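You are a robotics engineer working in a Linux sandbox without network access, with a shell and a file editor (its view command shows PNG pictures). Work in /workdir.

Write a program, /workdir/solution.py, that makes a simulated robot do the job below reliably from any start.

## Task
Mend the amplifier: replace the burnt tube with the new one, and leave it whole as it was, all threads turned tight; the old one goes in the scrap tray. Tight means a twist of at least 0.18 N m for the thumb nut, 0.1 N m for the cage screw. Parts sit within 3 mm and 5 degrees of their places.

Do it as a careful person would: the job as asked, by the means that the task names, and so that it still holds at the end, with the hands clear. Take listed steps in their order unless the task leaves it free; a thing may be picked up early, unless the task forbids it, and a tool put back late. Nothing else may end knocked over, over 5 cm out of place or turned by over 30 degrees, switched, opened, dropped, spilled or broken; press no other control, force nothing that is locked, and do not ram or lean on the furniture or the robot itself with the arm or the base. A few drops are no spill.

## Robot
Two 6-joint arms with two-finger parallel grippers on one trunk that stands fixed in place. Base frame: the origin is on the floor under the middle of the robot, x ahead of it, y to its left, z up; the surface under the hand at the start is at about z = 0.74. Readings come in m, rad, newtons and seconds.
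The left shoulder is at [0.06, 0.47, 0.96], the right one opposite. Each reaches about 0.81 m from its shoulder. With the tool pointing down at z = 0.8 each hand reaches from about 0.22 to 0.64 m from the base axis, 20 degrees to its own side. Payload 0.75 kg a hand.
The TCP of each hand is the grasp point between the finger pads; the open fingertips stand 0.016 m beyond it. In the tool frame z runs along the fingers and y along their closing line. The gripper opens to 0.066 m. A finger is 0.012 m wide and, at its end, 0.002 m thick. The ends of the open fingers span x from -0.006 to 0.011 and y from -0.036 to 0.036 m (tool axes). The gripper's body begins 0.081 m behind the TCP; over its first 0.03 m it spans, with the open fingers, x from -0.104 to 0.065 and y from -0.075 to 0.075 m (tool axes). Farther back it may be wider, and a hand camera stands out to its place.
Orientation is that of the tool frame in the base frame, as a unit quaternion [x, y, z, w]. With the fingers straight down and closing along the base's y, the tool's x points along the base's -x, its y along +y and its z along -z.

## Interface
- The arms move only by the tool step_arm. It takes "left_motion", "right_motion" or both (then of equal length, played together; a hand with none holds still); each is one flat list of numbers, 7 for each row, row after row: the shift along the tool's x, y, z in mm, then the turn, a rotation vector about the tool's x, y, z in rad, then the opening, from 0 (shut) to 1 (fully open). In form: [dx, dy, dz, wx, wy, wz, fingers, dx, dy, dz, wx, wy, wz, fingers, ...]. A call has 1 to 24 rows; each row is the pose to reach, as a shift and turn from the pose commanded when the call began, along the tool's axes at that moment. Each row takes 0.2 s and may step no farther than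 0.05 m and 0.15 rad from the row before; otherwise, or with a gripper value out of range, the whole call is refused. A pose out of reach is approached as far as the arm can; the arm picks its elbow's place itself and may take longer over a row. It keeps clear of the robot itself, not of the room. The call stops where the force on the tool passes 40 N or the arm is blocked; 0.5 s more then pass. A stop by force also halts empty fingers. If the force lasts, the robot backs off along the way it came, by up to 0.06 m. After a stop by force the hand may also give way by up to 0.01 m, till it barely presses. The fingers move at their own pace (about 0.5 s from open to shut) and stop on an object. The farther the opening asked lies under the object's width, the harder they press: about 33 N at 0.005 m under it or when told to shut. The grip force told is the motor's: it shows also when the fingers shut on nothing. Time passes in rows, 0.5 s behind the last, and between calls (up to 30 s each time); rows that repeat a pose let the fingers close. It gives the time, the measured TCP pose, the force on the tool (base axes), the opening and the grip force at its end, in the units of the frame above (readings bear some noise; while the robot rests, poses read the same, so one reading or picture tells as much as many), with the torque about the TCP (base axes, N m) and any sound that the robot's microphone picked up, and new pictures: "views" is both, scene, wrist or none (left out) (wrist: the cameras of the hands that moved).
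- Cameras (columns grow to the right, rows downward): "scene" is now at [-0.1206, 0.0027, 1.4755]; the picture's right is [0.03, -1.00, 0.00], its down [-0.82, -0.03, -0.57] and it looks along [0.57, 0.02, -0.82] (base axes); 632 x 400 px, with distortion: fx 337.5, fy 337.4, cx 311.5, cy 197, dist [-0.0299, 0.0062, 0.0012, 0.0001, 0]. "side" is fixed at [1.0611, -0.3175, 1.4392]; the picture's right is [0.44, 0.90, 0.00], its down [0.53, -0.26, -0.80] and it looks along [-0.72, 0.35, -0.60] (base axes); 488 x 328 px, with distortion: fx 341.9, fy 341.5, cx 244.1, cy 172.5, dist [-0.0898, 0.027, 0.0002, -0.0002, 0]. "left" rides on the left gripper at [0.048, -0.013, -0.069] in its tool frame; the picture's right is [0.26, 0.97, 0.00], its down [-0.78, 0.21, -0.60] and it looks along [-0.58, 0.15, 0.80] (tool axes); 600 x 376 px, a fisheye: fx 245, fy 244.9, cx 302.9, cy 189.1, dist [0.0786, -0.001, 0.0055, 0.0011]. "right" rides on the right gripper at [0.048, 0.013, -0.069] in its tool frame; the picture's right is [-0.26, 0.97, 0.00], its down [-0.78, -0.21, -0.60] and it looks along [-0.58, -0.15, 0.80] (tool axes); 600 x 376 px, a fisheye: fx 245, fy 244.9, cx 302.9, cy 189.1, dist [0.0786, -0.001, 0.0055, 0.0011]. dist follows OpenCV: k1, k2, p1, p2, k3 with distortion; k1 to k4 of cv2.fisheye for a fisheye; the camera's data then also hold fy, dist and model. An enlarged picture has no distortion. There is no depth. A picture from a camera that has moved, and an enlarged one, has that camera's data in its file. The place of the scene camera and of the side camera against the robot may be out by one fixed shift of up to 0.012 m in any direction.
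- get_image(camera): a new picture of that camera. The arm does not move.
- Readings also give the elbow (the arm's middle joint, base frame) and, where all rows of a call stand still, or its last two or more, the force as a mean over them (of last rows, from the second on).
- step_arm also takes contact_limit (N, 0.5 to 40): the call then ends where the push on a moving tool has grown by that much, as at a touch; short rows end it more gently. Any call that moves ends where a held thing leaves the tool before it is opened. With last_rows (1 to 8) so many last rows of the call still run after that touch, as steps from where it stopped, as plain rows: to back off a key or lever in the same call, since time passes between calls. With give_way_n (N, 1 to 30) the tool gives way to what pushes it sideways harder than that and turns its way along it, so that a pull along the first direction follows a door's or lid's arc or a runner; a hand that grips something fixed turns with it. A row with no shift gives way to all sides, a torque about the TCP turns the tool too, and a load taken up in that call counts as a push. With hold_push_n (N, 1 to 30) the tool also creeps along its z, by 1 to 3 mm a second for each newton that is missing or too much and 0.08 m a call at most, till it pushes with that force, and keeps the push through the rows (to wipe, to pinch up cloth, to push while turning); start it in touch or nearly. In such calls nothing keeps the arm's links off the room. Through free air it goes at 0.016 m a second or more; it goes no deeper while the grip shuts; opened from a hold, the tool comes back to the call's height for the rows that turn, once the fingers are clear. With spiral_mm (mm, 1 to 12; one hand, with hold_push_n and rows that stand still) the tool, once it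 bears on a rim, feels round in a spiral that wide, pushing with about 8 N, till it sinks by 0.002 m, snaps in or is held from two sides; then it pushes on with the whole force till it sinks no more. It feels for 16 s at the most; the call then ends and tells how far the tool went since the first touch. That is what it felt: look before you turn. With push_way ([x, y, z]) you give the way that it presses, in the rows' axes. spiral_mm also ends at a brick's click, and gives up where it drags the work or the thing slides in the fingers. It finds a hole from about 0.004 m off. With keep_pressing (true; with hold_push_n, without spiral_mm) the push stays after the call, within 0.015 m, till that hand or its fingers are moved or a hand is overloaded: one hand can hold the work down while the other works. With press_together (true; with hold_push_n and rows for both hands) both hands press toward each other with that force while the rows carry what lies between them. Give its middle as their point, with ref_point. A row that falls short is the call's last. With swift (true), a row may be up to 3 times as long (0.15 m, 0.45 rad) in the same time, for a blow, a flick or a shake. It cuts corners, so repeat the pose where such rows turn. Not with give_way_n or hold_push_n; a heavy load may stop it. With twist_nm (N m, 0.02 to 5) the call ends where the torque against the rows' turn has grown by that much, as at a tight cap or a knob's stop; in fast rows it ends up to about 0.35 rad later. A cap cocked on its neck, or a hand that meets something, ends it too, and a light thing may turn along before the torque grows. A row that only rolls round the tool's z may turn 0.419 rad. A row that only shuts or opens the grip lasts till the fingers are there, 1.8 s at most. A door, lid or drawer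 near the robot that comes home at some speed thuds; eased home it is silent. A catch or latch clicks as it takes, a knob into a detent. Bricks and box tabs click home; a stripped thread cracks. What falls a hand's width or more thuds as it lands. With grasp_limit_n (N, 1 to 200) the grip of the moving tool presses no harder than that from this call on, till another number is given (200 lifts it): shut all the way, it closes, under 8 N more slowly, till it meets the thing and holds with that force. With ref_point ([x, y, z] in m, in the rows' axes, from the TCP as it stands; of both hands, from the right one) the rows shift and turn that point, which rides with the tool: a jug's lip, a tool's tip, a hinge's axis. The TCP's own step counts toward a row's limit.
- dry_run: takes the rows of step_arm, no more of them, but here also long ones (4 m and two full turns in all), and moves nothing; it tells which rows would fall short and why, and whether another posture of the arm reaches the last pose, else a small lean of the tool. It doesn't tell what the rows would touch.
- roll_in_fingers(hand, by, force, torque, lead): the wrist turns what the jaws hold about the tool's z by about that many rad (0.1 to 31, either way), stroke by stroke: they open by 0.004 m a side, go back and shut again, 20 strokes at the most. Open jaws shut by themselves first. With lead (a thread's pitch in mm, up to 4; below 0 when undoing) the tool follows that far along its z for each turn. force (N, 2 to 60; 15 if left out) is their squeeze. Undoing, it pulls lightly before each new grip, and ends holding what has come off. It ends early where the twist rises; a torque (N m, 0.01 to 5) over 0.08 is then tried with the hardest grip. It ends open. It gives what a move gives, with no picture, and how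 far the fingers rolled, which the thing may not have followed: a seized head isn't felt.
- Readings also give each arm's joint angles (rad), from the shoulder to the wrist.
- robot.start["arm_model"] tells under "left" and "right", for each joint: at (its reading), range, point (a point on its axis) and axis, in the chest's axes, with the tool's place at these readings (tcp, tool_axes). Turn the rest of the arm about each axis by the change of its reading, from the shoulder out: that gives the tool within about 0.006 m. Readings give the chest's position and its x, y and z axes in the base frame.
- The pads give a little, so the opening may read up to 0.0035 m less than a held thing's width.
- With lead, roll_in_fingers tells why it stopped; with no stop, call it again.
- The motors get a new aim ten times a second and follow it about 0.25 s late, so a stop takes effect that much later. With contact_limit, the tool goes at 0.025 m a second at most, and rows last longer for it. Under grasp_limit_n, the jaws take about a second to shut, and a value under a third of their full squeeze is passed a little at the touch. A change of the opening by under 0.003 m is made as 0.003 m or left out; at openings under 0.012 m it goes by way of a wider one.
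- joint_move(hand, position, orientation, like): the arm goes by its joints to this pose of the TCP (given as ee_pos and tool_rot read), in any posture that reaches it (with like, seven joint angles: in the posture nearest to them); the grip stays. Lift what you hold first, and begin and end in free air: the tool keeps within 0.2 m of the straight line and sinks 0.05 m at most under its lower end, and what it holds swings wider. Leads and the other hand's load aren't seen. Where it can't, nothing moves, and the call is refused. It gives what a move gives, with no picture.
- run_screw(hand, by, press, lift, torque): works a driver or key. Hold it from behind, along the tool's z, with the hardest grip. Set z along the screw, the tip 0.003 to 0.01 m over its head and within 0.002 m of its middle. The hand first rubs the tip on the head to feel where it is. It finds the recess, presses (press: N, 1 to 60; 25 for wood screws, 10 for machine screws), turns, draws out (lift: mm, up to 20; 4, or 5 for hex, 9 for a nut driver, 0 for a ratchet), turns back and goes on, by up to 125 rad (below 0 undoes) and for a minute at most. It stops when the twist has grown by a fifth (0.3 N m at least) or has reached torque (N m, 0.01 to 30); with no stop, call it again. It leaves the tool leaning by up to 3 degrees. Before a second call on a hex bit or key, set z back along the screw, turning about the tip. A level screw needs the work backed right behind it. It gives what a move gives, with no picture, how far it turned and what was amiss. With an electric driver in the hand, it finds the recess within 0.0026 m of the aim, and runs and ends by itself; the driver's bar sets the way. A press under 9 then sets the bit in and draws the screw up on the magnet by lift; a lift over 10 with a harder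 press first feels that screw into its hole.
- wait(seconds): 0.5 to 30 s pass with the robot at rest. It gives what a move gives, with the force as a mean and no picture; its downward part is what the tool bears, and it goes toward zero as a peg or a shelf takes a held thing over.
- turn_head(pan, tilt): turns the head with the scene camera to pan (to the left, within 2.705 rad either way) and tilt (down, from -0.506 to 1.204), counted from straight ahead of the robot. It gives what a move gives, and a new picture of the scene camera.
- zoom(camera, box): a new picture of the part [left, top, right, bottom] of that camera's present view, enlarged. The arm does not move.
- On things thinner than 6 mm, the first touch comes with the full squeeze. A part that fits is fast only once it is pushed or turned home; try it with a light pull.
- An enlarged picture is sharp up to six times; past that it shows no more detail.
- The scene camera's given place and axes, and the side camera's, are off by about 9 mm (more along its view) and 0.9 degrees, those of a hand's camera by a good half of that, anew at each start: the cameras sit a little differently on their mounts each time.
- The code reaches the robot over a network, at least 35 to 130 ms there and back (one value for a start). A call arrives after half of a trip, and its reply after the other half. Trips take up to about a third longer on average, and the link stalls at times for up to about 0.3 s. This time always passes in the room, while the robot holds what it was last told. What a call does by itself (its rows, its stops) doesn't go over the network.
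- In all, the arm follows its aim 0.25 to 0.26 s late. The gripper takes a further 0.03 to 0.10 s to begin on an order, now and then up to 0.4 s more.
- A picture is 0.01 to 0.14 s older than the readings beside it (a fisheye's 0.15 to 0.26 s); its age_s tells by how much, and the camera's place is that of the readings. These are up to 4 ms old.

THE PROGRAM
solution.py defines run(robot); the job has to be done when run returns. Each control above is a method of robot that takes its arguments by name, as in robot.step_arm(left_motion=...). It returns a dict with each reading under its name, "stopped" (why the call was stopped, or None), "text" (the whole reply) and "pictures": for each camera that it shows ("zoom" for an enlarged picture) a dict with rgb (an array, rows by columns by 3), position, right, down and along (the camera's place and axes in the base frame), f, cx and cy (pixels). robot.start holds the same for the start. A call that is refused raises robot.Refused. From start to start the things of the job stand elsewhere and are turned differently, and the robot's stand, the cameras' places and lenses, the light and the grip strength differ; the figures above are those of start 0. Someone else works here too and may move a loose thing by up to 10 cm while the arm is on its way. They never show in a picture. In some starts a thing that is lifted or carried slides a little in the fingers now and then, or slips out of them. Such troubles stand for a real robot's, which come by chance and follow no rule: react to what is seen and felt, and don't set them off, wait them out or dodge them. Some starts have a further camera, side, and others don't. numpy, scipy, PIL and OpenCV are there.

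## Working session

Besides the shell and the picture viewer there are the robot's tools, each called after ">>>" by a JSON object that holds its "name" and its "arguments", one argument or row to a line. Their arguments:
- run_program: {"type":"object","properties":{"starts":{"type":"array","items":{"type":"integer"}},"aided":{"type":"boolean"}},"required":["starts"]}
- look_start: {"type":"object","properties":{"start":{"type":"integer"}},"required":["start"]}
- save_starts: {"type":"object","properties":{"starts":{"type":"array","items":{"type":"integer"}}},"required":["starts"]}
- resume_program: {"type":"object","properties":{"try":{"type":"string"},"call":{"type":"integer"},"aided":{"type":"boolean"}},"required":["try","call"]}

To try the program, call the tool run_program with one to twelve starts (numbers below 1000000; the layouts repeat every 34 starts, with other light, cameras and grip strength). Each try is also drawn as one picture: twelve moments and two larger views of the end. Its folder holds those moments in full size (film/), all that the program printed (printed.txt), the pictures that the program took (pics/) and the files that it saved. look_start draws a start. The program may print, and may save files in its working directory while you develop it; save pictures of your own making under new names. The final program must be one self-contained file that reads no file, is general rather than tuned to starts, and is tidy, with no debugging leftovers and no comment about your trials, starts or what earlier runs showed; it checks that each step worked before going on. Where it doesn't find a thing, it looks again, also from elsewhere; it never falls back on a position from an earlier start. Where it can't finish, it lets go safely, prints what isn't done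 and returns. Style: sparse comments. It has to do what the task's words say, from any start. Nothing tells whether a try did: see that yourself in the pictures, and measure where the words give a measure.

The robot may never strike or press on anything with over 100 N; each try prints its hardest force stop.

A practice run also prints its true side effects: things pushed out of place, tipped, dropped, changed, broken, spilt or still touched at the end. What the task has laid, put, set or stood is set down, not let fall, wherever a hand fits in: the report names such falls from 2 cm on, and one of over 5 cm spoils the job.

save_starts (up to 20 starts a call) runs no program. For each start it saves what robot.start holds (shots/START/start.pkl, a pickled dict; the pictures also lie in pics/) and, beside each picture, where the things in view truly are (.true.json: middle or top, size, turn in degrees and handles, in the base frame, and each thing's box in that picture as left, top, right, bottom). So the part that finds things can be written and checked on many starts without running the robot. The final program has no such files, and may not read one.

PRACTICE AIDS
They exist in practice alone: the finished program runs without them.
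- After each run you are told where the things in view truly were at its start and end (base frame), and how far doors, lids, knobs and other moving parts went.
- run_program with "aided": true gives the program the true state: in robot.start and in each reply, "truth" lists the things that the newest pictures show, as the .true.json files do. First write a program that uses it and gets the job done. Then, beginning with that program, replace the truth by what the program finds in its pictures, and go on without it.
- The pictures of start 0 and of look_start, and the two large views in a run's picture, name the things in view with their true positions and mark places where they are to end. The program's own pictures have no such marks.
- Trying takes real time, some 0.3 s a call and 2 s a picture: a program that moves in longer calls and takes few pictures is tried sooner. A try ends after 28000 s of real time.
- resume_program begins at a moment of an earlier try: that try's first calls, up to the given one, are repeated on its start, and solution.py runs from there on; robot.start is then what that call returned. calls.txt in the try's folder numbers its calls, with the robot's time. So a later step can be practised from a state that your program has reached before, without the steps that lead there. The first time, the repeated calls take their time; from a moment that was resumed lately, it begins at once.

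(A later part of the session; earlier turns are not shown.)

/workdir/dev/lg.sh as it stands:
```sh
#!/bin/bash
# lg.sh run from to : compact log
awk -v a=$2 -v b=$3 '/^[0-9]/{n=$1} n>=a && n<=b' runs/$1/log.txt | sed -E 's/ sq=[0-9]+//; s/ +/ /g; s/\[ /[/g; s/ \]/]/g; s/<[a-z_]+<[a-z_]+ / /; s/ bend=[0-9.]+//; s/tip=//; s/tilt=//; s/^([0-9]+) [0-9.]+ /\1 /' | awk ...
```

>>> {"name": "run_program", "arguments": {
  "starts": [442,443,446,450,451,452,453,457,460,467,473,490]
}}

```text
start 442: the program ran to its end; ended at 1235 s after 695 calls; force stops 0; side effects: none; picture: runs/088_start442/film.png
truly, at the start (base frame, m): tube retainer bar middle [0.409, 0.134, 0.879], turned -90.0 degrees; tube cage middle [0.409, 0.11, 0.873], turned -90.0 degrees; rectifier tube middle [0.409, 0.044, 0.838], turned -90.0 degrees; tube middle [0.409, 0.098, 0.842], turned -90.0 degrees; tube middle [0.317, -0.064, 0.755], turned 11.0 degrees; thumb nut middle [0.409, 0.134, 0.893], turned -90.0 degrees; cage screw middle [0.409, 0.218, 0.916], turned -90.0 degrees; cage screw middle [0.409, 0.002, 0.916], turned -90.0 degrees; burnt tube middle [0.409, 0.17, 0.842], turned -90.0 degrees; scrap top [0.47, -0.274, 0.744], turned -108.0 degrees; tube power amplifier middle [0.445, 0.11, 0.829], turned -90.0 degrees; cross screwdriver middle [0.497, -0.129, 0.755], turned -6.0 degrees; scrap tray middle [0.47, -0.274, 0.756], turned -108.0 degrees
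truly, at the end (base frame, m): tube retainer bar middle [0.409, 0.134, 0.879], turned -90.0 degrees; tube cage middle [0.409, 0.11, 0.873], turned -90.0 degrees; rectifier tube middle [0.409, 0.044, 0.838], turned -90.0 degrees; tube middle [0.409, 0.098, 0.842], turned -90.0 degrees; tube middle [0.409, 0.17, 0.842], turned -91.0 degrees; thumb nut middle [0.409, 0.134, 0.893], turned -4.0 degrees; cage screw middle [0.409, 0.002, 0.916], turned 3.0 degrees; burnt tube middle [0.465, -0.272, 0.759], turned 93.0 degrees; scrap top [0.47, -0.274, 0.744], turned -108.0 degrees; scrap tray middle [0.47, -0.274, 0.756], turned -108.0 degrees; tube power amplifier middle [0.445, 0.11, 0.829], turned -90.0 degrees; medium diffuser block middle [0.58, -0.535, 0.778], turned 95.0 degrees; cross screwdriver middle [0.497, -0.129, 0.755], turned -6.0 degrees
['d1@693'] t=1235 n=695 real=1491 cpu=59

start 443: the program ran to its end; ended at 1469 s after 759 calls; force stops 1, the hardest at 40 N; side effects: none; picture: runs/088_start443/film.png
truly, at the start (base frame, m): tube retainer bar middle [0.359, -0.016, 0.879], turned -90.0 degrees; tube cage middle [0.359, -0.04, 0.873], turned -90.0 degrees; rectifier tube middle [0.359, -0.106, 0.838], turned -90.0 degrees; tube middle [0.359, -0.052, 0.842], turned -90.0 degrees; tube middle [0.321, -0.388, 0.755], turned -48.0 degrees; thumb nut middle [0.359, -0.016, 0.893], turned -90.0 degrees; cage screw middle [0.359, 0.068, 0.916], turned -90.0 degrees; cage screw middle [0.359, -0.148, 0.916], turned -90.0 degrees; burnt tube middle [0.359, 0.02, 0.842], turned -90.0 degrees; scrap top [0.442, -0.354, 0.744], turned -88.0 degrees; tube power amplifier middle [0.395, -0.04, 0.829], turned -90.0 degrees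; cross screwdriver middle [0.432, -0.232, 0.755], turned 10.0 degrees; scrap tray middle [0.442, -0.354, 0.756], turned -88.0 degrees; leaflet middle [0.673, 0.041, 0.873], turned -99.0 degrees
truly, at the end (base frame, m): tube retainer bar middle [0.36, -0.016, 0.879], turned -90.0 degrees; tube cage middle [0.359, -0.041, 0.873], turned -90.0 degrees; rectifier tube middle [0.359, -0.106, 0.838], turned -90.0 degrees; tube middle [0.359, -0.052, 0.842], turned -90.0 degrees; tube middle [0.359, 0.02, 0.842], turned -90.0 degrees; thumb nut middle [0.359, -0.016, 0.893], turned 9.0 degrees; cage screw middle [0.359, -0.148, 0.916], turned 34.0 degrees; burnt tube middle [0.436, -0.351, 0.76], turned 155.0 degrees; scrap top [0.442, -0.354, 0.744], turned -88.0 degrees; scrap tray middle [0.442, -0.354, 0.756], turned -88.0 degrees; cross screwdriver middle [0.432, -0.232, 0.755], turned 10.0 degrees; tube power amplifier middle [0.395, -0.04, 0.829], turned -90.0 degrees
put the retainer bar back: the fingers did not get hold
   at call 372 ('Trouble', ['bar_on:550', 'put_over_stud:355', 'obtain:241', 'fetch:320', 'grasp:180'])
['d1@757'] t=1469 n=759 real=1704 cpu=63

start 446: the program ran to its end; ended at 867 s after 526 calls; force stops 0; side effects: none; picture: runs/088_start446/film.png
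truly, at the start (base frame, m): tube retainer bar middle [0.336, 0.172, 0.879], turned -45.0 degrees; tube cage middle [0.353, 0.155, 0.873], turned -45.0 degrees; rectifier tube middle [0.4, 0.108, 0.838], turned -45.0 degrees; tube middle [0.361, 0.146, 0.842], turned -45.0 degrees; tube middle [0.339, 0.005, 0.755], turned 88.0 degrees; thumb nut middle [0.336, 0.172, 0.893], turned -45.0 degrees; cage screw middle [0.276, 0.231, 0.916], turned -45.0 degrees; burnt tube middle [0.31, 0.197, 0.842], turned -45.0 degrees; scrap top [0.609, -0.059, 0.744], turned -55.0 degrees; tube power amplifier middle [0.378, 0.18, 0.829], turned -45.0 degrees; cross screwdriver middle [0.525, 0.034, 0.755], turned 48.0 degrees; leaflet middle [0.655, 0.282, 0.873], turned -35.0 degrees; scrap tray middle [0.609, -0.059, 0.756], turned -55.0 degrees
truly, at the end (base frame, m): tube retainer bar middle [0.336, 0.172, 0.879], turned -45.0 degrees; tube cage middle [0.361, 0.542, 0.817], turned 45.0 degrees; rectifier tube middle [0.4, 0.108, 0.838], turned -45.0 degrees; tube middle [0.361, 0.146, 0.842], turned -45.0 degrees; tube middle [0.339, 0.005, 0.755], turned 88.0 degrees; thumb nut middle [0.297, 0.234, 0.809], turned 145.0 degrees; cage screw middle [0.285, 0.465, 0.86], turned 175.0 degrees; cage screw middle [0.437, 0.618, 0.86], turned 177.0 degrees; burnt tube middle [0.31, 0.197, 0.842], turned -45.0 degrees; scrap top [0.609, -0.059, 0.744], turned -55.0 degrees; tube power amplifier middle [0.378, 0.18, 0.829], turned -45.0 degrees; leaflet middle [0.655, 0.282, 0.873], turned -35.0 degrees
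take the thumb nut off: something has slipped out of the left hand
   at call 229 ('Lost', ['take_off:234', 'park:204', 'travel:303', 'go:292', 'drive:281', 'play:366'])
take the thumb nut off: the thumb nut is not in sight
   at call 302 ('Trouble', ['take_off:233', 'lift:226', 'lift_nut:513'])
take the thumb nut off: the thumb nut is not in sight
   at call 375 ('Trouble', ['take_off:233', 'lift:226', 'lift_nut:513'])
take the thumb nut off: the thumb nut is not in sight
   at call 450 ('Trouble', ['take_off:233', 'lift:226', 'lift_nut:513'])
take the thumb nut off: the thumb nut is not in sight
   at call 523 ('Trouble', ['take_off:233', 'lift:226', 'lift_nut:513'])
GAVE UP at nutoff
['cageoff@177'] t=867 n=526 real=970 cpu=54

start 450: the program ran to its end; ended at 1677 s after 1007 calls; force stops 0; side effects: none; picture: runs/088_start450/film.png
truly, at the start (base frame, m): tube retainer bar middle [0.409, 0.134, 0.879], turned -90.0 degrees; tube cage middle [0.409, 0.11, 0.873], turned -90.0 degrees; rectifier tube middle [0.409, 0.044, 0.838], turned -90.0 degrees; tube middle [0.409, 0.098, 0.842], turned -90.0 degrees; tube middle [0.345, -0.164, 0.755], turned -1.0 degrees; thumb nut middle [0.409, 0.134, 0.893], turned -90.0 degrees; cage screw middle [0.409, 0.218, 0.916], turned -90.0 degrees; cage screw middle [0.409, 0.002, 0.916], turned -90.0 degrees; burnt tube middle [0.409, 0.17, 0.842], turned -90.0 degrees; scrap top [0.488, -0.255, 0.744], turned -84.0 degrees; cross screwdriver middle [0.44, -0.092, 0.755], turned 3.0 degrees; tube power amplifier middle [0.445, 0.11, 0.829], turned -90.0 degrees; scrap tray middle [0.488, -0.255, 0.756], turned -84.0 degrees
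truly, at the end (base frame, m): tube retainer bar middle [0.409, 0.135, 0.879], turned -90.0 degrees; tube cage middle [0.409, 0.111, 0.873], turned -90.0 degrees; rectifier tube middle [0.409, 0.044, 0.838], turned -90.0 degrees; tube middle [0.409, 0.098, 0.842], turned -90.0 degrees; tube middle [0.409, 0.17, 0.842], turned -90.0 degrees; thumb nut middle [0.409, 0.134, 0.893], turned -4.0 degrees; cage screw middle [0.409, 0.218, 0.916], turned 29.0 degrees; cage screw middle [0.409, 0.002, 0.916], turned 5.0 degrees; burnt tube middle [0.483, -0.258, 0.76], turned -125.0 degrees; scrap top [0.488, -0.255, 0.744], turned -84.0 degrees; scrap tray middle [0.488, -0.255, 0.756], turned -84.0 degrees; tube power amplifier middle [0.445, 0.11, 0.829], turned -90.0 degrees; medium diffuser block middle [0.58, -0.535, 0.778], turned 95.0 degrees; cross screwdriver middle [0.44, -0.092, 0.755], turned 3.0 degrees
plug the new tube in: the tube is not in sight
   at call 486 ('Trouble', ['fit_new:902', 'pick_tube:777', 'locate_tube:730'])
['d1@1005'] t=1677 n=1007 real=1928 cpu=126

start 451: the program ran to its end; ended at 1954 s after 1277 calls; force stops 0; side effects: none; picture: runs/088_start451/film.png
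truly, at the start (base frame, m): tube retainer bar middle [0.409, 0.034, 0.879], turned -90.0 degrees; tube cage middle [0.409, 0.01, 0.873], turned -90.0 degrees; rectifier tube middle [0.409, -0.056, 0.838], turned -90.0 degrees; tube middle [0.409, -0.002, 0.842], turned -90.0 degrees; tube middle [0.227, -0.098, 0.755], turned -34.0 degrees; thumb nut middle [0.409, 0.034, 0.893], turned -90.0 degrees; cage screw middle [0.409, 0.118, 0.916], turned -90.0 degrees; cage screw middle [0.409, -0.098, 0.916], turned -90.0 degrees; burnt tube middle [0.409, 0.07, 0.842], turned -90.0 degrees; scrap top [0.537, -0.37, 0.744], turned -99.0 degrees; tube power amplifier middle [0.445, 0.01, 0.829], turned -90.0 degrees; cross screwdriver middle [0.506, -0.21, 0.755], turned 29.0 degrees
truly, at the end (base frame, m): tube retainer bar middle [0.409, 0.033, 0.879], turned -90.0 degrees; tube cage middle [0.408, 0.01, 0.873], turned -90.0 degrees; rectifier tube middle [0.409, -0.056, 0.838], turned -90.0 degrees; tube middle [0.409, -0.002, 0.842], turned -90.0 degrees; tube middle [0.409, 0.07, 0.842], turned -91.0 degrees; thumb nut middle [0.409, 0.034, 0.893], turned -39.0 degrees; cage screw middle [0.409, 0.118, 0.916], turned -27.0 degrees; cage screw middle [0.409, -0.098, 0.916], turned 27.0 degrees; burnt tube middle [0.534, -0.373, 0.76], turned -154.0 degrees; scrap top [0.537, -0.37, 0.744], turned -99.0 degrees; scrap tray middle [0.537, -0.37, 0.756], turned -99.0 degrees; cross screwdriver middle [0.506, -0.21, 0.755], turned 29.0 degrees
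find the amplifier: the head camera does not make out the cage
   at call 55 ('Trouble', ['find_amp:78', 'note_seat:405'])
find the amplifier: the head camera does not make out the cage
   at call 63 ('Trouble', ['find_amp:78', 'note_seat:405'])
tighten the left cage screw: a cage screw does not stand in its hole
   at call 753 ('Trouble', ['do_screw:124', 'thread_of:111'])
tighten the left cage screw: a cage screw does not stand in its hole
   at call 877 ('Trouble', ['do_screw:124', 'thread_of:111'])
tighten the left cage screw: a cage screw does not stand in its hole
   at call 1004 ('Trouble', ['do_screw:124', 'thread_of:111'])
['d1@1275'] t=1954 n=1277 real=2238 cpu=84

start 452: the program ran to its end; ended at 1670 s after 924 calls; force stops 0; side effects: none; picture: runs/088_start452/film.png
truly, at the start (base frame, m): tube retainer bar middle [0.359, -0.016, 0.879], turned -90.0 degrees; tube cage middle [0.359, -0.04, 0.873], turned -90.0 degrees; rectifier tube middle [0.359, -0.106, 0.838], turned -90.0 degrees; tube middle [0.359, -0.052, 0.842], turned -90.0 degrees; tube middle [0.292, -0.389, 0.755], turned -19.0 degrees; thumb nut middle [0.359, -0.016, 0.893], turned -90.0 degrees; cage screw middle [0.359, 0.068, 0.916], turned -90.0 degrees; cage screw middle [0.359, -0.148, 0.916], turned -90.0 degrees; burnt tube middle [0.359, 0.02, 0.842], turned -90.0 degrees; scrap top [0.522, -0.415, 0.744], turned -70.0 degrees; tube power amplifier middle [0.395, -0.04, 0.829], turned -90.0 degrees; cross screwdriver middle [0.396, -0.254, 0.755], turned -9.0 degrees; scrap tray middle [0.522, -0.415, 0.756], turned -70.0 degrees
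truly, at the end (base frame, m): tube retainer bar middle [0.358, -0.015, 0.879], turned -89.0 degrees; tube cage middle [0.359, -0.04, 0.873], turned -90.0 degrees; rectifier tube middle [0.359, -0.106, 0.838], turned -90.0 degrees; tube middle [0.359, -0.052, 0.842], turned -90.0 degrees; tube middle [0.359, 0.02, 0.842], turned -90.0 degrees; thumb nut middle [0.359, -0.016, 0.893], turned 10.0 degrees; cage screw middle [0.359, 0.068, 0.916], turned 33.0 degrees; cage screw middle [0.359, -0.148, 0.916], turned 31.0 degrees; burnt tube middle [0.518, -0.414, 0.76], turned 173.0 degrees; scrap top [0.522, -0.415, 0.744], turned -70.0 degrees; cross screwdriver middle [0.396, -0.254, 0.755], turned -9.0 degrees; scrap tray middle [0.522, -0.415, 0.756], turned -70.0 degrees
take the retainer bar off: something is in the way of the fingers
   at call 280 ('Trouble', ['take_off:233', 'lift:226', 'lift_bar:544', 'grasp:174'])
['d1@922'] t=1670 n=924 real=1964 cpu=74

start 453: the program ran to its end; ended at 1493 s after 880 calls; force stops 0; side effects: pa screw0 on the floor; pa screw1 on the floor; picture: runs/088_start453/film.png
truly, at the start (base frame, m): tube retainer bar middle [0.409, -0.016, 0.879], turned -90.0 degrees; tube cage middle [0.409, -0.04, 0.873], turned -90.0 degrees; rectifier tube middle [0.409, -0.106, 0.838], turned -90.0 degrees; tube middle [0.409, -0.052, 0.842], turned -90.0 degrees; tube middle [0.284, -0.078, 0.755], turned 104.0 degrees; thumb nut middle [0.409, -0.016, 0.893], turned -90.0 degrees; cage screw middle [0.409, 0.068, 0.916], turned -90.0 degrees; burnt tube middle [0.409, 0.02, 0.842], turned -90.0 degrees; scrap top [0.414, -0.411, 0.744], turned -58.0 degrees; tube power amplifier middle [0.445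, -0.04, 0.829], turned -90.0 degrees; cross screwdriver middle [0.46, -0.255, 0.755], turned 0.0 degrees; scrap tray middle [0.414, -0.411, 0.756], turned -58.0 degrees
truly, at the end (base frame, m): tube retainer bar middle [0.409, -0.015, 0.879], turned -88.0 degrees; tube cage middle [0.408, 0.379, 0.817], turned -79.0 degrees; rectifier tube middle [0.409, -0.106, 0.838], turned -90.0 degrees; tube middle [0.409, -0.052, 0.842], turned -90.0 degrees; tube middle [0.409, 0.02, 0.842], turned -91.0 degrees; thumb nut middle [0.409, -0.016, 0.893], turned 77.0 degrees; burnt tube middle [0.414, -0.413, 0.76], turned -134.0 degrees; scrap top [0.414, -0.411, 0.744], turned -58.0 degrees; scrap tray middle [0.414, -0.411, 0.756], turned -58.0 degrees; cross screwdriver middle [0.46, -0.255, 0.755], turned 0.0 degrees
put the thumb nut back: the fingers did not get hold
   at call 419 ('Trouble', ['nut_on:527', 'put_over_stud:355', 'obtain:241', 'fetch:320', 'grasp:180'])
put the cage back: something has slipped out of the left hand
   at call 576 ('Lost', ['cage_on:487', 'go:292', 'drive:281', 'play:366'])
put the cage back: the fingers did not get hold
   at call 651 ('Trouble', ['cage_on:483', 'obtain:241', 'lift:226', 'lift_cage:429', 'grasp:180'])
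put the cage back: the fingers did not get hold
   at call 728 ('Trouble', ['cage_on:483', 'obtain:241', 'lift:226', 'lift_cage:429', 'grasp:180'])
put the cage back: the fingers did not get hold
   at call 803 ('Trouble', ['cage_on:483', 'obtain:241', 'lift:226', 'lift_cage:429', 'grasp:180'])
put the cage back: the fingers did not get hold
   at call 878 ('Trouble', ['cage_on:483', 'obtain:241', 'lift:226', 'lift_cage:429', 'grasp:180'])
GAVE UP at cageon
['nuttight@559'] t=1493 n=880 real=1555 cpu=75

start 457: the program ran to its end; ended at 1735 s after 984 calls; force stops 0; side effects: none; picture: runs/088_start457/film.png
truly, at the start (base frame, m): tube retainer bar middle [0.459, 0.134, 0.879], turned -90.0 degrees; tube cage middle [0.459, 0.11, 0.873], turned -90.0 degrees; rectifier tube middle [0.459, 0.044, 0.838], turned -90.0 degrees; tube middle [0.459, 0.098, 0.842], turned -90.0 degrees; tube middle [0.34, -0.2, 0.789], turned -90.0 degrees; thumb nut middle [0.459, 0.134, 0.893], turned -90.0 degrees; cage screw middle [0.459, 0.002, 0.916], turned -90.0 degrees; burnt tube middle [0.459, 0.17, 0.842], turned -90.0 degrees; scrap top [0.524, -0.257, 0.744], turned -147.0 degrees; cross screwdriver middle [0.516, -0.078, 0.755], turned -6.0 degrees; tube power amplifier middle [0.495, 0.11, 0.829], turned -90.0 degrees; scrap tray middle [0.524, -0.257, 0.756], turned -147.0 degrees
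truly, at the end (base frame, m): tube retainer bar middle [0.459, 0.133, 0.879], turned -91.0 degrees; tube cage middle [0.459, 0.11, 0.873], turned -90.0 degrees; rectifier tube middle [0.459, 0.044, 0.838], turned -90.0 degrees; tube middle [0.459, 0.098, 0.842], turned -90.0 degrees; tube middle [0.459, 0.17, 0.842], turned -91.0 degrees; thumb nut middle [0.459, 0.134, 0.893], turned -1.0 degrees; cage screw middle [0.459, 0.218, 0.916], turned 31.0 degrees; cage screw middle [0.459, 0.002, 0.916], turned 18.0 degrees; burnt tube middle [0.521, -0.258, 0.76], turned 108.0 degrees; scrap top [0.524, -0.257, 0.744], turned -147.0 degrees; scrap tray middle [0.524, -0.257, 0.756], turned -147.0 degrees; tube power amplifier middle [0.495, 0.11, 0.829], turned -90.0 degrees
take the cage off: the fingers did not get hold
   at call 206 ('Trouble', ['take_off:233', 'lift:226', 'lift_cage:429', 'grasp:180'])
plug the new tube in: the right hand cannot reach [ 0.341 -0.197  0.992]
   at call 357 ('Trouble', ['fit_new:902', 'pick_tube:777', 'take_up:764', 'grasp:170', 'travel:303', 'go:292', 'route:272', 'need:198'])
['d1@982'] t=1735 n=984 real=2079 cpu=80

start 460: the program ran to its end; ended at 1474 s after 793 calls; force stops 0; side effects: none; picture: runs/088_start460/film.png
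truly, at the start (base frame, m): tube retainer bar middle [0.359, -0.016, 0.879], turned -90.0 degrees; tube cage middle [0.359, -0.04, 0.873], turned -90.0 degrees; rectifier tube middle [0.359, -0.106, 0.838], turned -90.0 degrees; tube middle [0.359, -0.052, 0.842], turned -90.0 degrees; tube middle [0.336, -0.348, 0.755], turned 165.0 degrees; thumb nut middle [0.359, -0.016, 0.893], turned -90.0 degrees; cage screw middle [0.359, 0.068, 0.916], turned -90.0 degrees; cage screw middle [0.359, -0.148, 0.916], turned -90.0 degrees; burnt tube middle [0.359, 0.02, 0.842], turned -90.0 degrees; scrap top [0.47, -0.396, 0.744], turned -77.0 degrees; tube power amplifier middle [0.395, -0.04, 0.829], turned -90.0 degrees; cross screwdriver middle [0.418, -0.268, 0.755], turned -4.0 degrees; scrap tray middle [0.47, -0.396, 0.756], turned -77.0 degrees
truly, at the end (base frame, m): tube retainer bar middle [0.36, -0.016, 0.879], turned -89.0 degrees; tube cage middle [0.359, -0.04, 0.873], turned -90.0 degrees; rectifier tube middle [0.359, -0.106, 0.838], turned -90.0 degrees; tube middle [0.359, -0.052, 0.842], turned -90.0 degrees; tube middle [0.359, 0.02, 0.842], turned -91.0 degrees; thumb nut middle [0.359, -0.016, 0.893], turned -15.0 degrees; cage screw middle [0.359, 0.068, 0.916], turned 35.0 degrees; cage screw middle [0.359, -0.148, 0.916], turned 27.0 degrees; burnt tube middle [0.464, -0.395, 0.76], turned -146.0 degrees; scrap top [0.47, -0.396, 0.744], turned -77.0 degrees; cross screwdriver middle [0.418, -0.268, 0.755], turned -4.0 degrees; scrap tray middle [0.47, -0.396, 0.756], turned -77.0 degrees; tube power amplifier middle [0.395, -0.04, 0.829], turned -90.0 degrees
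['d1@791'] t=1474 n=793 real=1726 cpu=61

start 467: the program ran to its end; ended at 1389 s after 829 calls; force stops 0; side effects: none; picture: runs/088_start467/film.png
truly, at the start (base frame, m): tube retainer bar middle [0.409, 0.134, 0.879], turned -90.0 degrees; tube cage middle [0.409, 0.11, 0.873], turned -90.0 degrees; rectifier tube middle [0.409, 0.044, 0.838], turned -90.0 degrees; tube middle [0.409, 0.098, 0.842], turned -90.0 degrees; tube middle [0.256, 0.062, 0.755], turned -5.0 degrees; thumb nut middle [0.409, 0.134, 0.893], turned -90.0 degrees; cage screw middle [0.409, 0.218, 0.916], turned -90.0 degrees; cage screw middle [0.409, 0.002, 0.916], turned -90.0 degrees; burnt tube middle [0.409, 0.17, 0.842], turned -90.0 degrees; scrap top [0.468, -0.228, 0.744], turned -128.0 degrees; tube power amplifier middle [0.445, 0.11, 0.829], turned -90.0 degrees; cross screwdriver middle [0.456, -0.099, 0.755], turned -5.0 degrees; scrap tray middle [0.468, -0.228, 0.756], turned -128.0 degrees
truly, at the end (base frame, m): tube retainer bar middle [0.409, 0.134, 0.879], turned -90.0 degrees; tube cage middle [0.409, 0.11, 0.873], turned -90.0 degrees; rectifier tube middle [0.409, 0.044, 0.838], turned -90.0 degrees; tube middle [0.409, 0.098, 0.842], turned -90.0 degrees; tube middle [0.409, 0.17, 0.842], turned -89.0 degrees; thumb nut middle [0.409, 0.134, 0.893], turned -4.0 degrees; cage screw middle [0.409, 0.002, 0.916], turned 22.0 degrees; burnt tube middle [0.463, -0.227, 0.76], turned 146.0 degrees; scrap top [0.468, -0.228, 0.744], turned -128.0 degrees; scrap tray middle [0.468, -0.228, 0.756], turned -128.0 degrees; tube power amplifier middle [0.445, 0.11, 0.829], turned -90.0 degrees; medium diffuser block middle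 [0.58, -0.535, 0.778], turned 95.0 degrees; cross screwdriver middle [0.456, -0.099, 0.755], turned -5.0 degrees
['d1@827'] t=1389 n=829 real=1680 cpu=68

start 473: the program ran to its end; ended at 1405 s after 777 calls; force stops 0; side effects: none; picture: runs/088_start473/film.png
truly, at the start (base frame, m): tube retainer bar middle [0.336, 0.172, 0.879], turned -45.0 degrees; tube cage middle [0.353, 0.155, 0.873], turned -45.0 degrees; rectifier tube middle [0.4, 0.108, 0.838], turned -45.0 degrees; tube middle [0.361, 0.146, 0.842], turned -45.0 degrees; tube middle [0.385, -0.03, 0.755], turned -86.0 degrees; thumb nut middle [0.336, 0.172, 0.893], turned -45.0 degrees; cage screw middle [0.276, 0.231, 0.916], turned -45.0 degrees; cage screw middle [0.429, 0.078, 0.916], turned -45.0 degrees; burnt tube middle [0.31, 0.197, 0.842], turned -45.0 degrees; scrap top [0.613, -0.096, 0.744], turned 130.0 degrees; leaflet middle [0.588, 0.344, 0.873], turned -41.0 degrees; tube power amplifier middle [0.378, 0.18, 0.829], turned -45.0 degrees; cross screwdriver middle [0.562, 0.045, 0.755], turned 43.0 degrees
truly, at the end (base frame, m): tube retainer bar middle [0.336, 0.172, 0.879], turned -45.0 degrees; tube cage middle [0.353, 0.155, 0.873], turned -45.0 degrees; rectifier tube middle [0.399, 0.108, 0.838], turned -45.0 degrees; tube middle [0.361, 0.146, 0.842], turned -45.0 degrees; tube middle [0.31, 0.197, 0.842], turned -46.0 degrees; thumb nut middle [0.336, 0.172, 0.893], turned 45.0 degrees; cage screw middle [0.276, 0.231, 0.916], turned 75.0 degrees; cage screw middle [0.429, 0.078, 0.916], turned 73.0 degrees; burnt tube middle [0.601, -0.106, 0.76], turned -38.0 degrees; scrap top [0.613, -0.096, 0.744], turned 130.0 degrees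; tube power amplifier middle [0.378, 0.18, 0.829], turned -45.0 degrees; leaflet middle [0.588, 0.344, 0.873], turned -41.0 degrees
['d1@775'] t=1405 n=777 real=1674 cpu=59

start 490: the program ran to its end; ended at 1314 s after 778 calls; force stops 0; side effects: pa cage on the floor; pa screw0 on the floor; pa screw1 on the floor; picture: runs/088_start490/film.png
truly, at the start (base frame, m): tube retainer bar middle [0.459, 0.084, 0.879], turned -90.0 degrees; tube cage middle [0.459, 0.06, 0.873], turned -90.0 degrees; rectifier tube middle [0.459, -0.006, 0.838], turned -90.0 degrees; tube middle [0.459, 0.048, 0.842], turned -90.0 degrees; tube middle [0.388, -0.091, 0.755], turned 53.0 degrees; thumb nut middle [0.459, 0.084, 0.893], turned -90.0 degrees; cage screw middle [0.459, 0.168, 0.916], turned -90.0 degrees; cage screw middle [0.459, -0.048, 0.916], turned -90.0 degrees; burnt tube middle [0.459, 0.12, 0.842], turned -90.0 degrees; scrap top [0.575, -0.272, 0.744], turned -108.0 degrees; tube power amplifier middle [0.495, 0.06, 0.829], turned -90.0 degrees; cross screwdriver middle [0.529, -0.148, 0.755], turned 0.0 degrees; scrap tray middle [0.575, -0.272, 0.756], turned -108.0 degrees; leaflet middle [0.714, 0.128, 0.873], turned -93.0 degrees
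truly, at the end (base frame, m): tube retainer bar middle [0.46, 0.083, 0.879], turned -91.0 degrees; tube cage middle [0.654, 0.912, 0.051], turned 32.0 degrees; rectifier tube middle [0.459, -0.006, 0.838], turned -90.0 degrees; tube middle [0.459, 0.048, 0.842], turned -90.0 degrees; tube middle [0.459, 0.12, 0.842], turned -91.0 degrees; thumb nut middle [0.459, 0.084, 0.893], turned 2.0 degrees; burnt tube middle [0.573, -0.271, 0.76], turned 102.0 degrees; scrap top [0.575, -0.272, 0.744], turned -108.0 degrees; scrap tray middle [0.575, -0.272, 0.756], turned -108.0 degrees; cross screwdriver middle [0.529, -0.148, 0.755], turned 0.0 degrees
put the cage back: something has slipped out of the left hand
   at call 475 ('Lost', ['cage_on:487', 'go:292', 'drive:281', 'play:366'])
put the cage back: the fingers did not get hold
   at call 551 ('Trouble', ['cage_on:483', 'obtain:241', 'lift:226', 'lift_cage:429', 'grasp:180'])
put the cage back: the fingers did not get hold
   at call 626 ('Trouble', ['cage_on:483', 'obtain:241', 'lift:226', 'lift_cage:429', 'grasp:180'])
put the cage back: the fingers did not get hold
   at call 701 ('Trouble', ['cage_on:483', 'obtain:241', 'lift:226', 'lift_cage:429', 'grasp:180'])
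put the cage back: the fingers did not get hold
   at call 776 ('Trouble', ['cage_on:483', 'obtain:241', 'lift:226', 'lift_cage:429', 'grasp:180'])
GAVE UP at cageon
['nuttight@458'] t=1314 n=778 real=1414 cpu=64
```

```bash
cd /workdir; cp old/solution_082.py solution.py; dev/lg.sh 088_start490 466 476 | grep -v "fit[0-9]* cage.*merit 0.[012]\|get_image\|roll<look\|dry_run" | sed -E 's/bias \[[^]]*\]//' | cut -c1-190;  dev/lg.sh 088_start453 568 577 | grep -v "fit[0-9]* cage.*merit 0.[012]\|get_image\|roll<look\|dry_run" | sed -E 's/bias \[[^]]*\]//' | cut -c1-190; grep -n "held thing left" runs/0[678]*/log.txt | sed -E 's/ sq=.*stopped/ stopped/; s/\(left hand\).*//; s/\(right hand\).*//; s/log.txt:[0-9]*://; s/runs\///; s/tilt=.*w=/w=/' | cut -c1-150
```

```text
# fit168 cage_shape v=3 at [399.5 391. 864.] moved [-1.8 -0. 0.] [0. 0. -0.2] merit 0.53
468 l set_grip n=1 [400.7 391.1 978.7] [-0.1 -0.2] q6=-2.102 w=30.1 F=[11.1 -2. 0.5] 
469 l go n=24 [408.2 395.3 979.5] [28.6 13.9] q6=0.776 w=30.1 F=[12.8 -5.1 1.5] 
470 l go n=6 [407.7 394. 912.6] [32.3 13.] q6=1.392 w=30.1 F=[0.2 -1.8 6.9] 
471 l place n=6 [407.8 394.2 897.4] [32.2 12.9] q6=1.454 w=30.1 F=[0.5 -1.9 7.1]  miss [0.9 0.5 1.8] 
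472 l lower n=6 [408.5 395.4 873.4] [32.5 12.9] q6=1.616 w=30.1 F=[-0.2 -1.8 7.3] 
473 l set_grip n=1 [408.4 395.3 873.1] [32.4 12.8] q6=1.614 w=13.7 F=[-3.5 0.8 5.1] 
474 l go n=12 [409.4 396.2 1074.4] [32.7 13.] q6=0.895 w=13.7 F=[2. -0.9 -12.9] 
475 l go n=24 [439.1 111.7 1084.4] [0.4 -35.6] q6=-1.227 w=0.0 F=[-2.6 1.4 -3.4] heard: thud, thud, thud, thud | stopped in row 24 (left hand): the held thing left the to
# TROUBLE something has slipped out of the left hand Lost ['cage_on:487', 'go:292', 'drive:281', 'play:366']
476 r set_grip n=1 [299.8 -381.1 1039.7] [-0.9 -0.4] q6=-0.154 w=66.1 F=[-6.7 -1.4 -4.7] heard: thud, thud, thud

569 l set_grip n=1 [416.7 329.7 979.4] [-0.4 0.] q6=-2.097 w=29.5 F=[11.4 -4.9 2.1] 
570 l go n=24 [428.5 332.4 979.8] [37.3 5.3] q6=0.688 w=29.5 F=[10.6 -10. 1.2] 
571 l go n=10 [429.1 331.1 914.7] [41.8 -0.6] q6=1.738 w=29.5 F=[-0.6 -2.4 5.3] 
572 l place n=6 [428.4 330.5 899.8] [42. -0.8] q6=1.914 w=29.5 F=[-0.4 -2.9 4.4]  miss [0.7 0.9 1.4] 
573 l lower n=6 [428.8 331.2 875.] [42.2 -0.8] q6=2.221 w=29.5 F=[3.6 0.4 5.2] 
574 l set_grip n=1 [429. 330.9 875.] [42.5 -1.1] q6=2.258 w=13.7 F=[-0.2 -1.1 6.1] 
575 l go n=13 [430.5 331.6 1076.4] [42.7 -0.8] q6=0.872 w=13.7 F=[1.1 -2.3 -13.7] 
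576 l go n=24 [406.9 32.3 1087.3] [0.2 -43.1] q6=-1.056 w=0.0 F=[5.8 -4.2 4.] heard: thud, thud, thud, thud | stopped in row 22 (left hand): the held thing left the tool;
# TROUBLE something has slipped out of the left hand Lost ['cage_on:487', 'go:292', 'drive:281', 'play:366']
577 r go n=1 [299.9 -380.7 1044.6] [0.3 -0.] q6=-0.083 w=65.8 F=[2.5 2.7 -3.3] heard: thud, thud
065_start181/610 1074.5 l go<travel<rest n=24 tip=[410.6 -15.4 969. ] w=0.0 stopped in row 4 
065_start200/751 1387.7 r roll<turn<do_up n=15 tip=[343.7 -45.8 919.6] w=0.0 stopped in row 14 
065_start200/770 1424.3 r roll<turn<do_up n=15 tip=[343.1 -47.8 920. ] w=0.0 stopped in row 13 
065_start200/791 1462.0 r roll<turn<do_up n=15 tip=[354.5 -58.1 919.4] w=0.0 stopped in row 7 
065_start219/218 425.5 l go<travel<park n=21 tip=[425.2 292.9 948.5] w=0.0 stopped in row 10 
065_start263/523 936.6 l go<back_off<attempt n=5 tip=[409.6 103.5 984.1] w=0.0 stopped in row 5 
065_start263/626 1084.8 l go<travel<park n=18 tip=[464.1 416.2 997.8] w=0.0 stopped in row 7 
065_start299/478 875.4 l go<travel<put_over_stud n=24 tip=[280.5 315.6 818.2] w=0.0 stopped in row 4 
069_start218/139 451.7 l place<hover n=7 tip=[458.9  60.5 977.3] w=0.0 stopped in row 5 
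077_start308/508 840.6 r roll<turn<undo n=15 tip=[416.6 -96.7 920.1] w=0.0 stopped in row 15 
077_start317/482 822.7 l roll<turn<undo n=15 tip=[412.3  60.2 921.5] w=0.0 stopped in row 15 
078_start317/494 845.7 l roll<turn<undo n=15 tip=[400.8  61.4 920.4] w=0.0 stopped in row 15 
078_start317/621 1018.9 r roll<turn<undo n=15 tip=[ 414.1 -154.4  920. ] w=0.0 stopped in row 15 
078_start317/669 1110.8 l go<cage_on<attempt n=13 tip=[490.8 345.3 953.1] w=0.0 stopped in row 6 
078_start320/302 522.0 r roll<turn<undo n=15 tip=[462.6 -53.9 920.1] w=0.0 stopped in row 14 
078_start320/347 609.4 l go<cage_on<attempt n=24 tip=[ 447.2  111.9 1078.3] w=0.0 stopped in row 24 
080_start344/698 1228.3 l roll<turn<do_up n=15 tip=[430.5  81.  918. ] w=0.0 stopped in row 14 
080_start351/672 1291.8 r roll<turn<do_up n=15 tip=[ 403.7 -140.   919.9] w=0.0 stopped in row 15 
080_start352/694 1220.5 l roll<turn<do_up n=15 tip=[402.2 123.8 917.6] w=0.0 stopped in row 9 
080_start352/802 1426.8 r roll<turn<do_up n=15 tip=[ 416.  -101.4  917.9] w=0.0 stopped in row 6 
080_start355/861 1578.6 l roll<turn<do_up n=4 tip=[449.8  -1.9 921.5] w=0.0 stopped in row 4 
080_start364/724 1363.4 r roll<turn<do_up n=15 tip=[353.1 -38.5 920.4] w=0.0 stopped in row 15 
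080_start364/731 1374.1 r roll<twist<do_up n=6 tip=[351.8 -39.9 921.1] w=0.0 stopped in row 6 
081_start351/337 643.9 r go<travel<present n=24 tip=[268.2 -93.  910.8] w=0.0 stopped in row 8 
081_start351/641 1181.4 l go<cage_on<attempt n=13 tip=[431.9 329.7 951.1] w=0.0 stopped in row 6 
081_start358/745 1271.6 l go<travel<put_over_stud n=24 tip=[474.6 181.7 836.3] w=0.0 stopped in row 6 
081_start373/938 1548.2 l roll<turn<do_up n=12 tip=[410.9  11.  920.5] w=0.0 stopped in row 10 
081_start373/1178 1961.1 l roll<turn<do_up n=12 tip=[411.   10.9 920.6] w=0.0 stopped in row 10 
081_start373/1261 2101.4 l roll<turn<do_up n=12 tip=[419.1  10.3 919.8] w=0.0 stopped in row 12 
081_start373/1338 2235.5 l roll<turn<do_up n=12 tip=[408.8  10.1 920.4] w=0.0 stopped in row 8 
081_start373/1421 2387.1 l roll<turn<do_up n=12 tip=[419.   10.2 919.7] w=0.0 stopped in row 12 
081_start373/1512 2539.5 l roll<turn<do_up n=12 tip=[418.5  10.7 920.1] w=0.0 stopped in row 12 
081_start405/311 601.1 r go<take_up<pick_tube n=5 tip=[401.8 -18.1 774.5] w=0.0 stopped in row 5 
081_start414/893 1545.9 l roll<turn<do_up n=15 tip=[371.8 172.1 920.7] w=0.0 stopped in row 15 
081_start425/732 1308.2 l roll<turn<do_up n=15 tip=[415.1 117.8 920.5] w=0.0 stopped in row 13 
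081_start425/966 1751.9 r roll<turn<do_up n=15 tip=[402.  -95.3 921.8] w=0.0 stopped in row 14 
081_start427/690 1305.6 r roll<turn<do_up n=15 tip=[402.1 -89.4 918.8] w=0.0 stopped in row 14 
084_start431/74 172.8 l roll n=1 tip=[393.9 120.6 919.2] w=0.0 stopped in row 1 
086_start416/65 771.5 l go<travel<put_over_stud n=24 tip=[446.6 343.6 849.8] w=0.0 stopped in row 6 
087_start358/50 1172.0 l go<travel<put_over_stud n=24 tip=[310.1 180.1 841.2] w=0.0 stopped in row 6 
088_start446/229 435.5 l go<travel<park n=24 tip=[307.2 278.8 949.3] w=0.0 stopped in row 7 
088_start450/879 1455.2 l roll<turn<do_up n=15 tip=[418.6 225.8 920.2] w=0.0 stopped in row 13 
088_start451/908 1389.0 l set_grip<stand_up<thread_of n=1 tip=[413.7 117.4 922.7] w=12.8 stopped in row 1 
088_start451/1136 1701.7 l roll<turn<do_up n=15 tip=[417.1 123.  920.3] w=0.0 stopped in row 14 
088_start451/1239 1902.6 r roll<turn<do_up n=15 tip=[ 404.1 -102.   919.8] w=0.0 stopped in row 9 
088_start452/795 1430.7 l roll<turn<do_up n=15 tip=[361.6  73.2 920.9] w=0.0 stopped in row 15 
088_start453/576 1027.5 l go<cage_on<attempt n=24 tip=[ 406.9   32.3 1087.3] w=0.0 stopped in row 22 
088_start490/475 873.3 l go<cage_on<attempt n=24 tip=[ 439.1  111.7 1084.4] w=0.0 stopped in row 24 
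```

```bash
cd /workdir; ls; ls runs | tail -5; grep -n "def " src/g_job.py | head -100
```

```text
__pycache__
build.py
dev
mont.py
old
pics
runs
shots
solution.py
src
start0
v
088_start457
088_start460
088_start467
088_start473
088_start490
22:    def __init__(self, robot):
31:    def calibrate(self):
50:    def rest(self, arm):
53:    def survey(self, arm):
67:    def find_amp(self):
80:    def look_round(self, arm, shape, guess, top, radius):
98:    def thread_of(self, post):
118:    def undo_screw(self, post, spare=0.4):
123:    def do_screw(self, post):
128:    def check_rise(self, thread, shape, tight, rise):
139:    def obstacles(self, arm, but=None):
144:    def parking(self, part, grips, boxes):
150:        def cost(pose, room):
155:        def suits(tool, spare):
167:    def grasp(self, arm, pose, part, width, clear, spare=0.016, within=1.2 * MM):
184:    def elbow_room(self):
188:    def carry_height(self, start, end):
193:    def park(self, part):
213:    def on_table(self, part):
225:    def lift(self, part):
228:    def take_off(self, part):
236:    def obtain(self, part):
243:    def look_about(self, arm, point, height):
257:    def table_in(self, arm, views, z):
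260:    def spot_part(self, part, views):
276:    def find_part(self, part):
289:    def grip_on(self, part, lying, usual):
304:    def move_cage(self):
312:    def fetch(self, part):
331:    def in_hand(self, part, guess, *ranges):
339:    def pull_off_stud(self, part, pose):
352:    def put_over_stud(self, part, entry):
368:    def insert(self, arm, pose, point, entry, depth=0.0):
379:    def front_view(self, cage):
383:    def end_view(self, cage):
392:    def note_seat(self):
409:    def see_cage(self, closely=True):
424:    def lift_cage(self):
442:    def screws_enter(self, goal):
458:    def line_up_cage(self):
480:    def cage_on(self):
507:    def lift_nut(self):
526:    def nut_on(self):
530:    def do_nut(self):
538:    def bar_grip(self):
542:    def lift_bar(self):
549:    def bar_on(self):
555:    def tube_tops(self):
561:    def find_burnt(self):
567:    def seat_room(self, grip):
574:    def seat_grip(self):
577:    def pull_tube(self):
592:    def present(self, arm):
597:    def see_tube(self, shape, guess, views, shifts, turns, grain=0.3):
605:    def side_view(self, tube):
608:    def take_by_base(self):
628:    def withdraw(self, arm, back=0.05):
632:    def hand_to_right(self):
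638:    def bring_down(self, spots, boxes, width):
658:    def lay_down(self, width):
666:    def first_possible(self, arm, ways):
676:    def locate_tray(self):
691:    def scrap_tube(self):
706:    def locate_tube(self, views, skip):
732:    def tube_grips(self, tube, table):
756:    def take_up(self, tube, table):
768:    def last_views(self):
773:    def pick_tube(self):
783:    def take_by_top(self, grip=None):
808:    def inspect_tube(self):
833:    def hand_to_left(self):
851:    def plug_tube(self):
870:    def key_turn(self):
881:    def scrap_burnt(self):
897:    def fit_new(self):
916:    def steps(self):
925:    def attempt(self, text, step, tries=5):
938:    def back_off(self):
950:    def empty_hands(self):
956:    def clear_hands(self):
```

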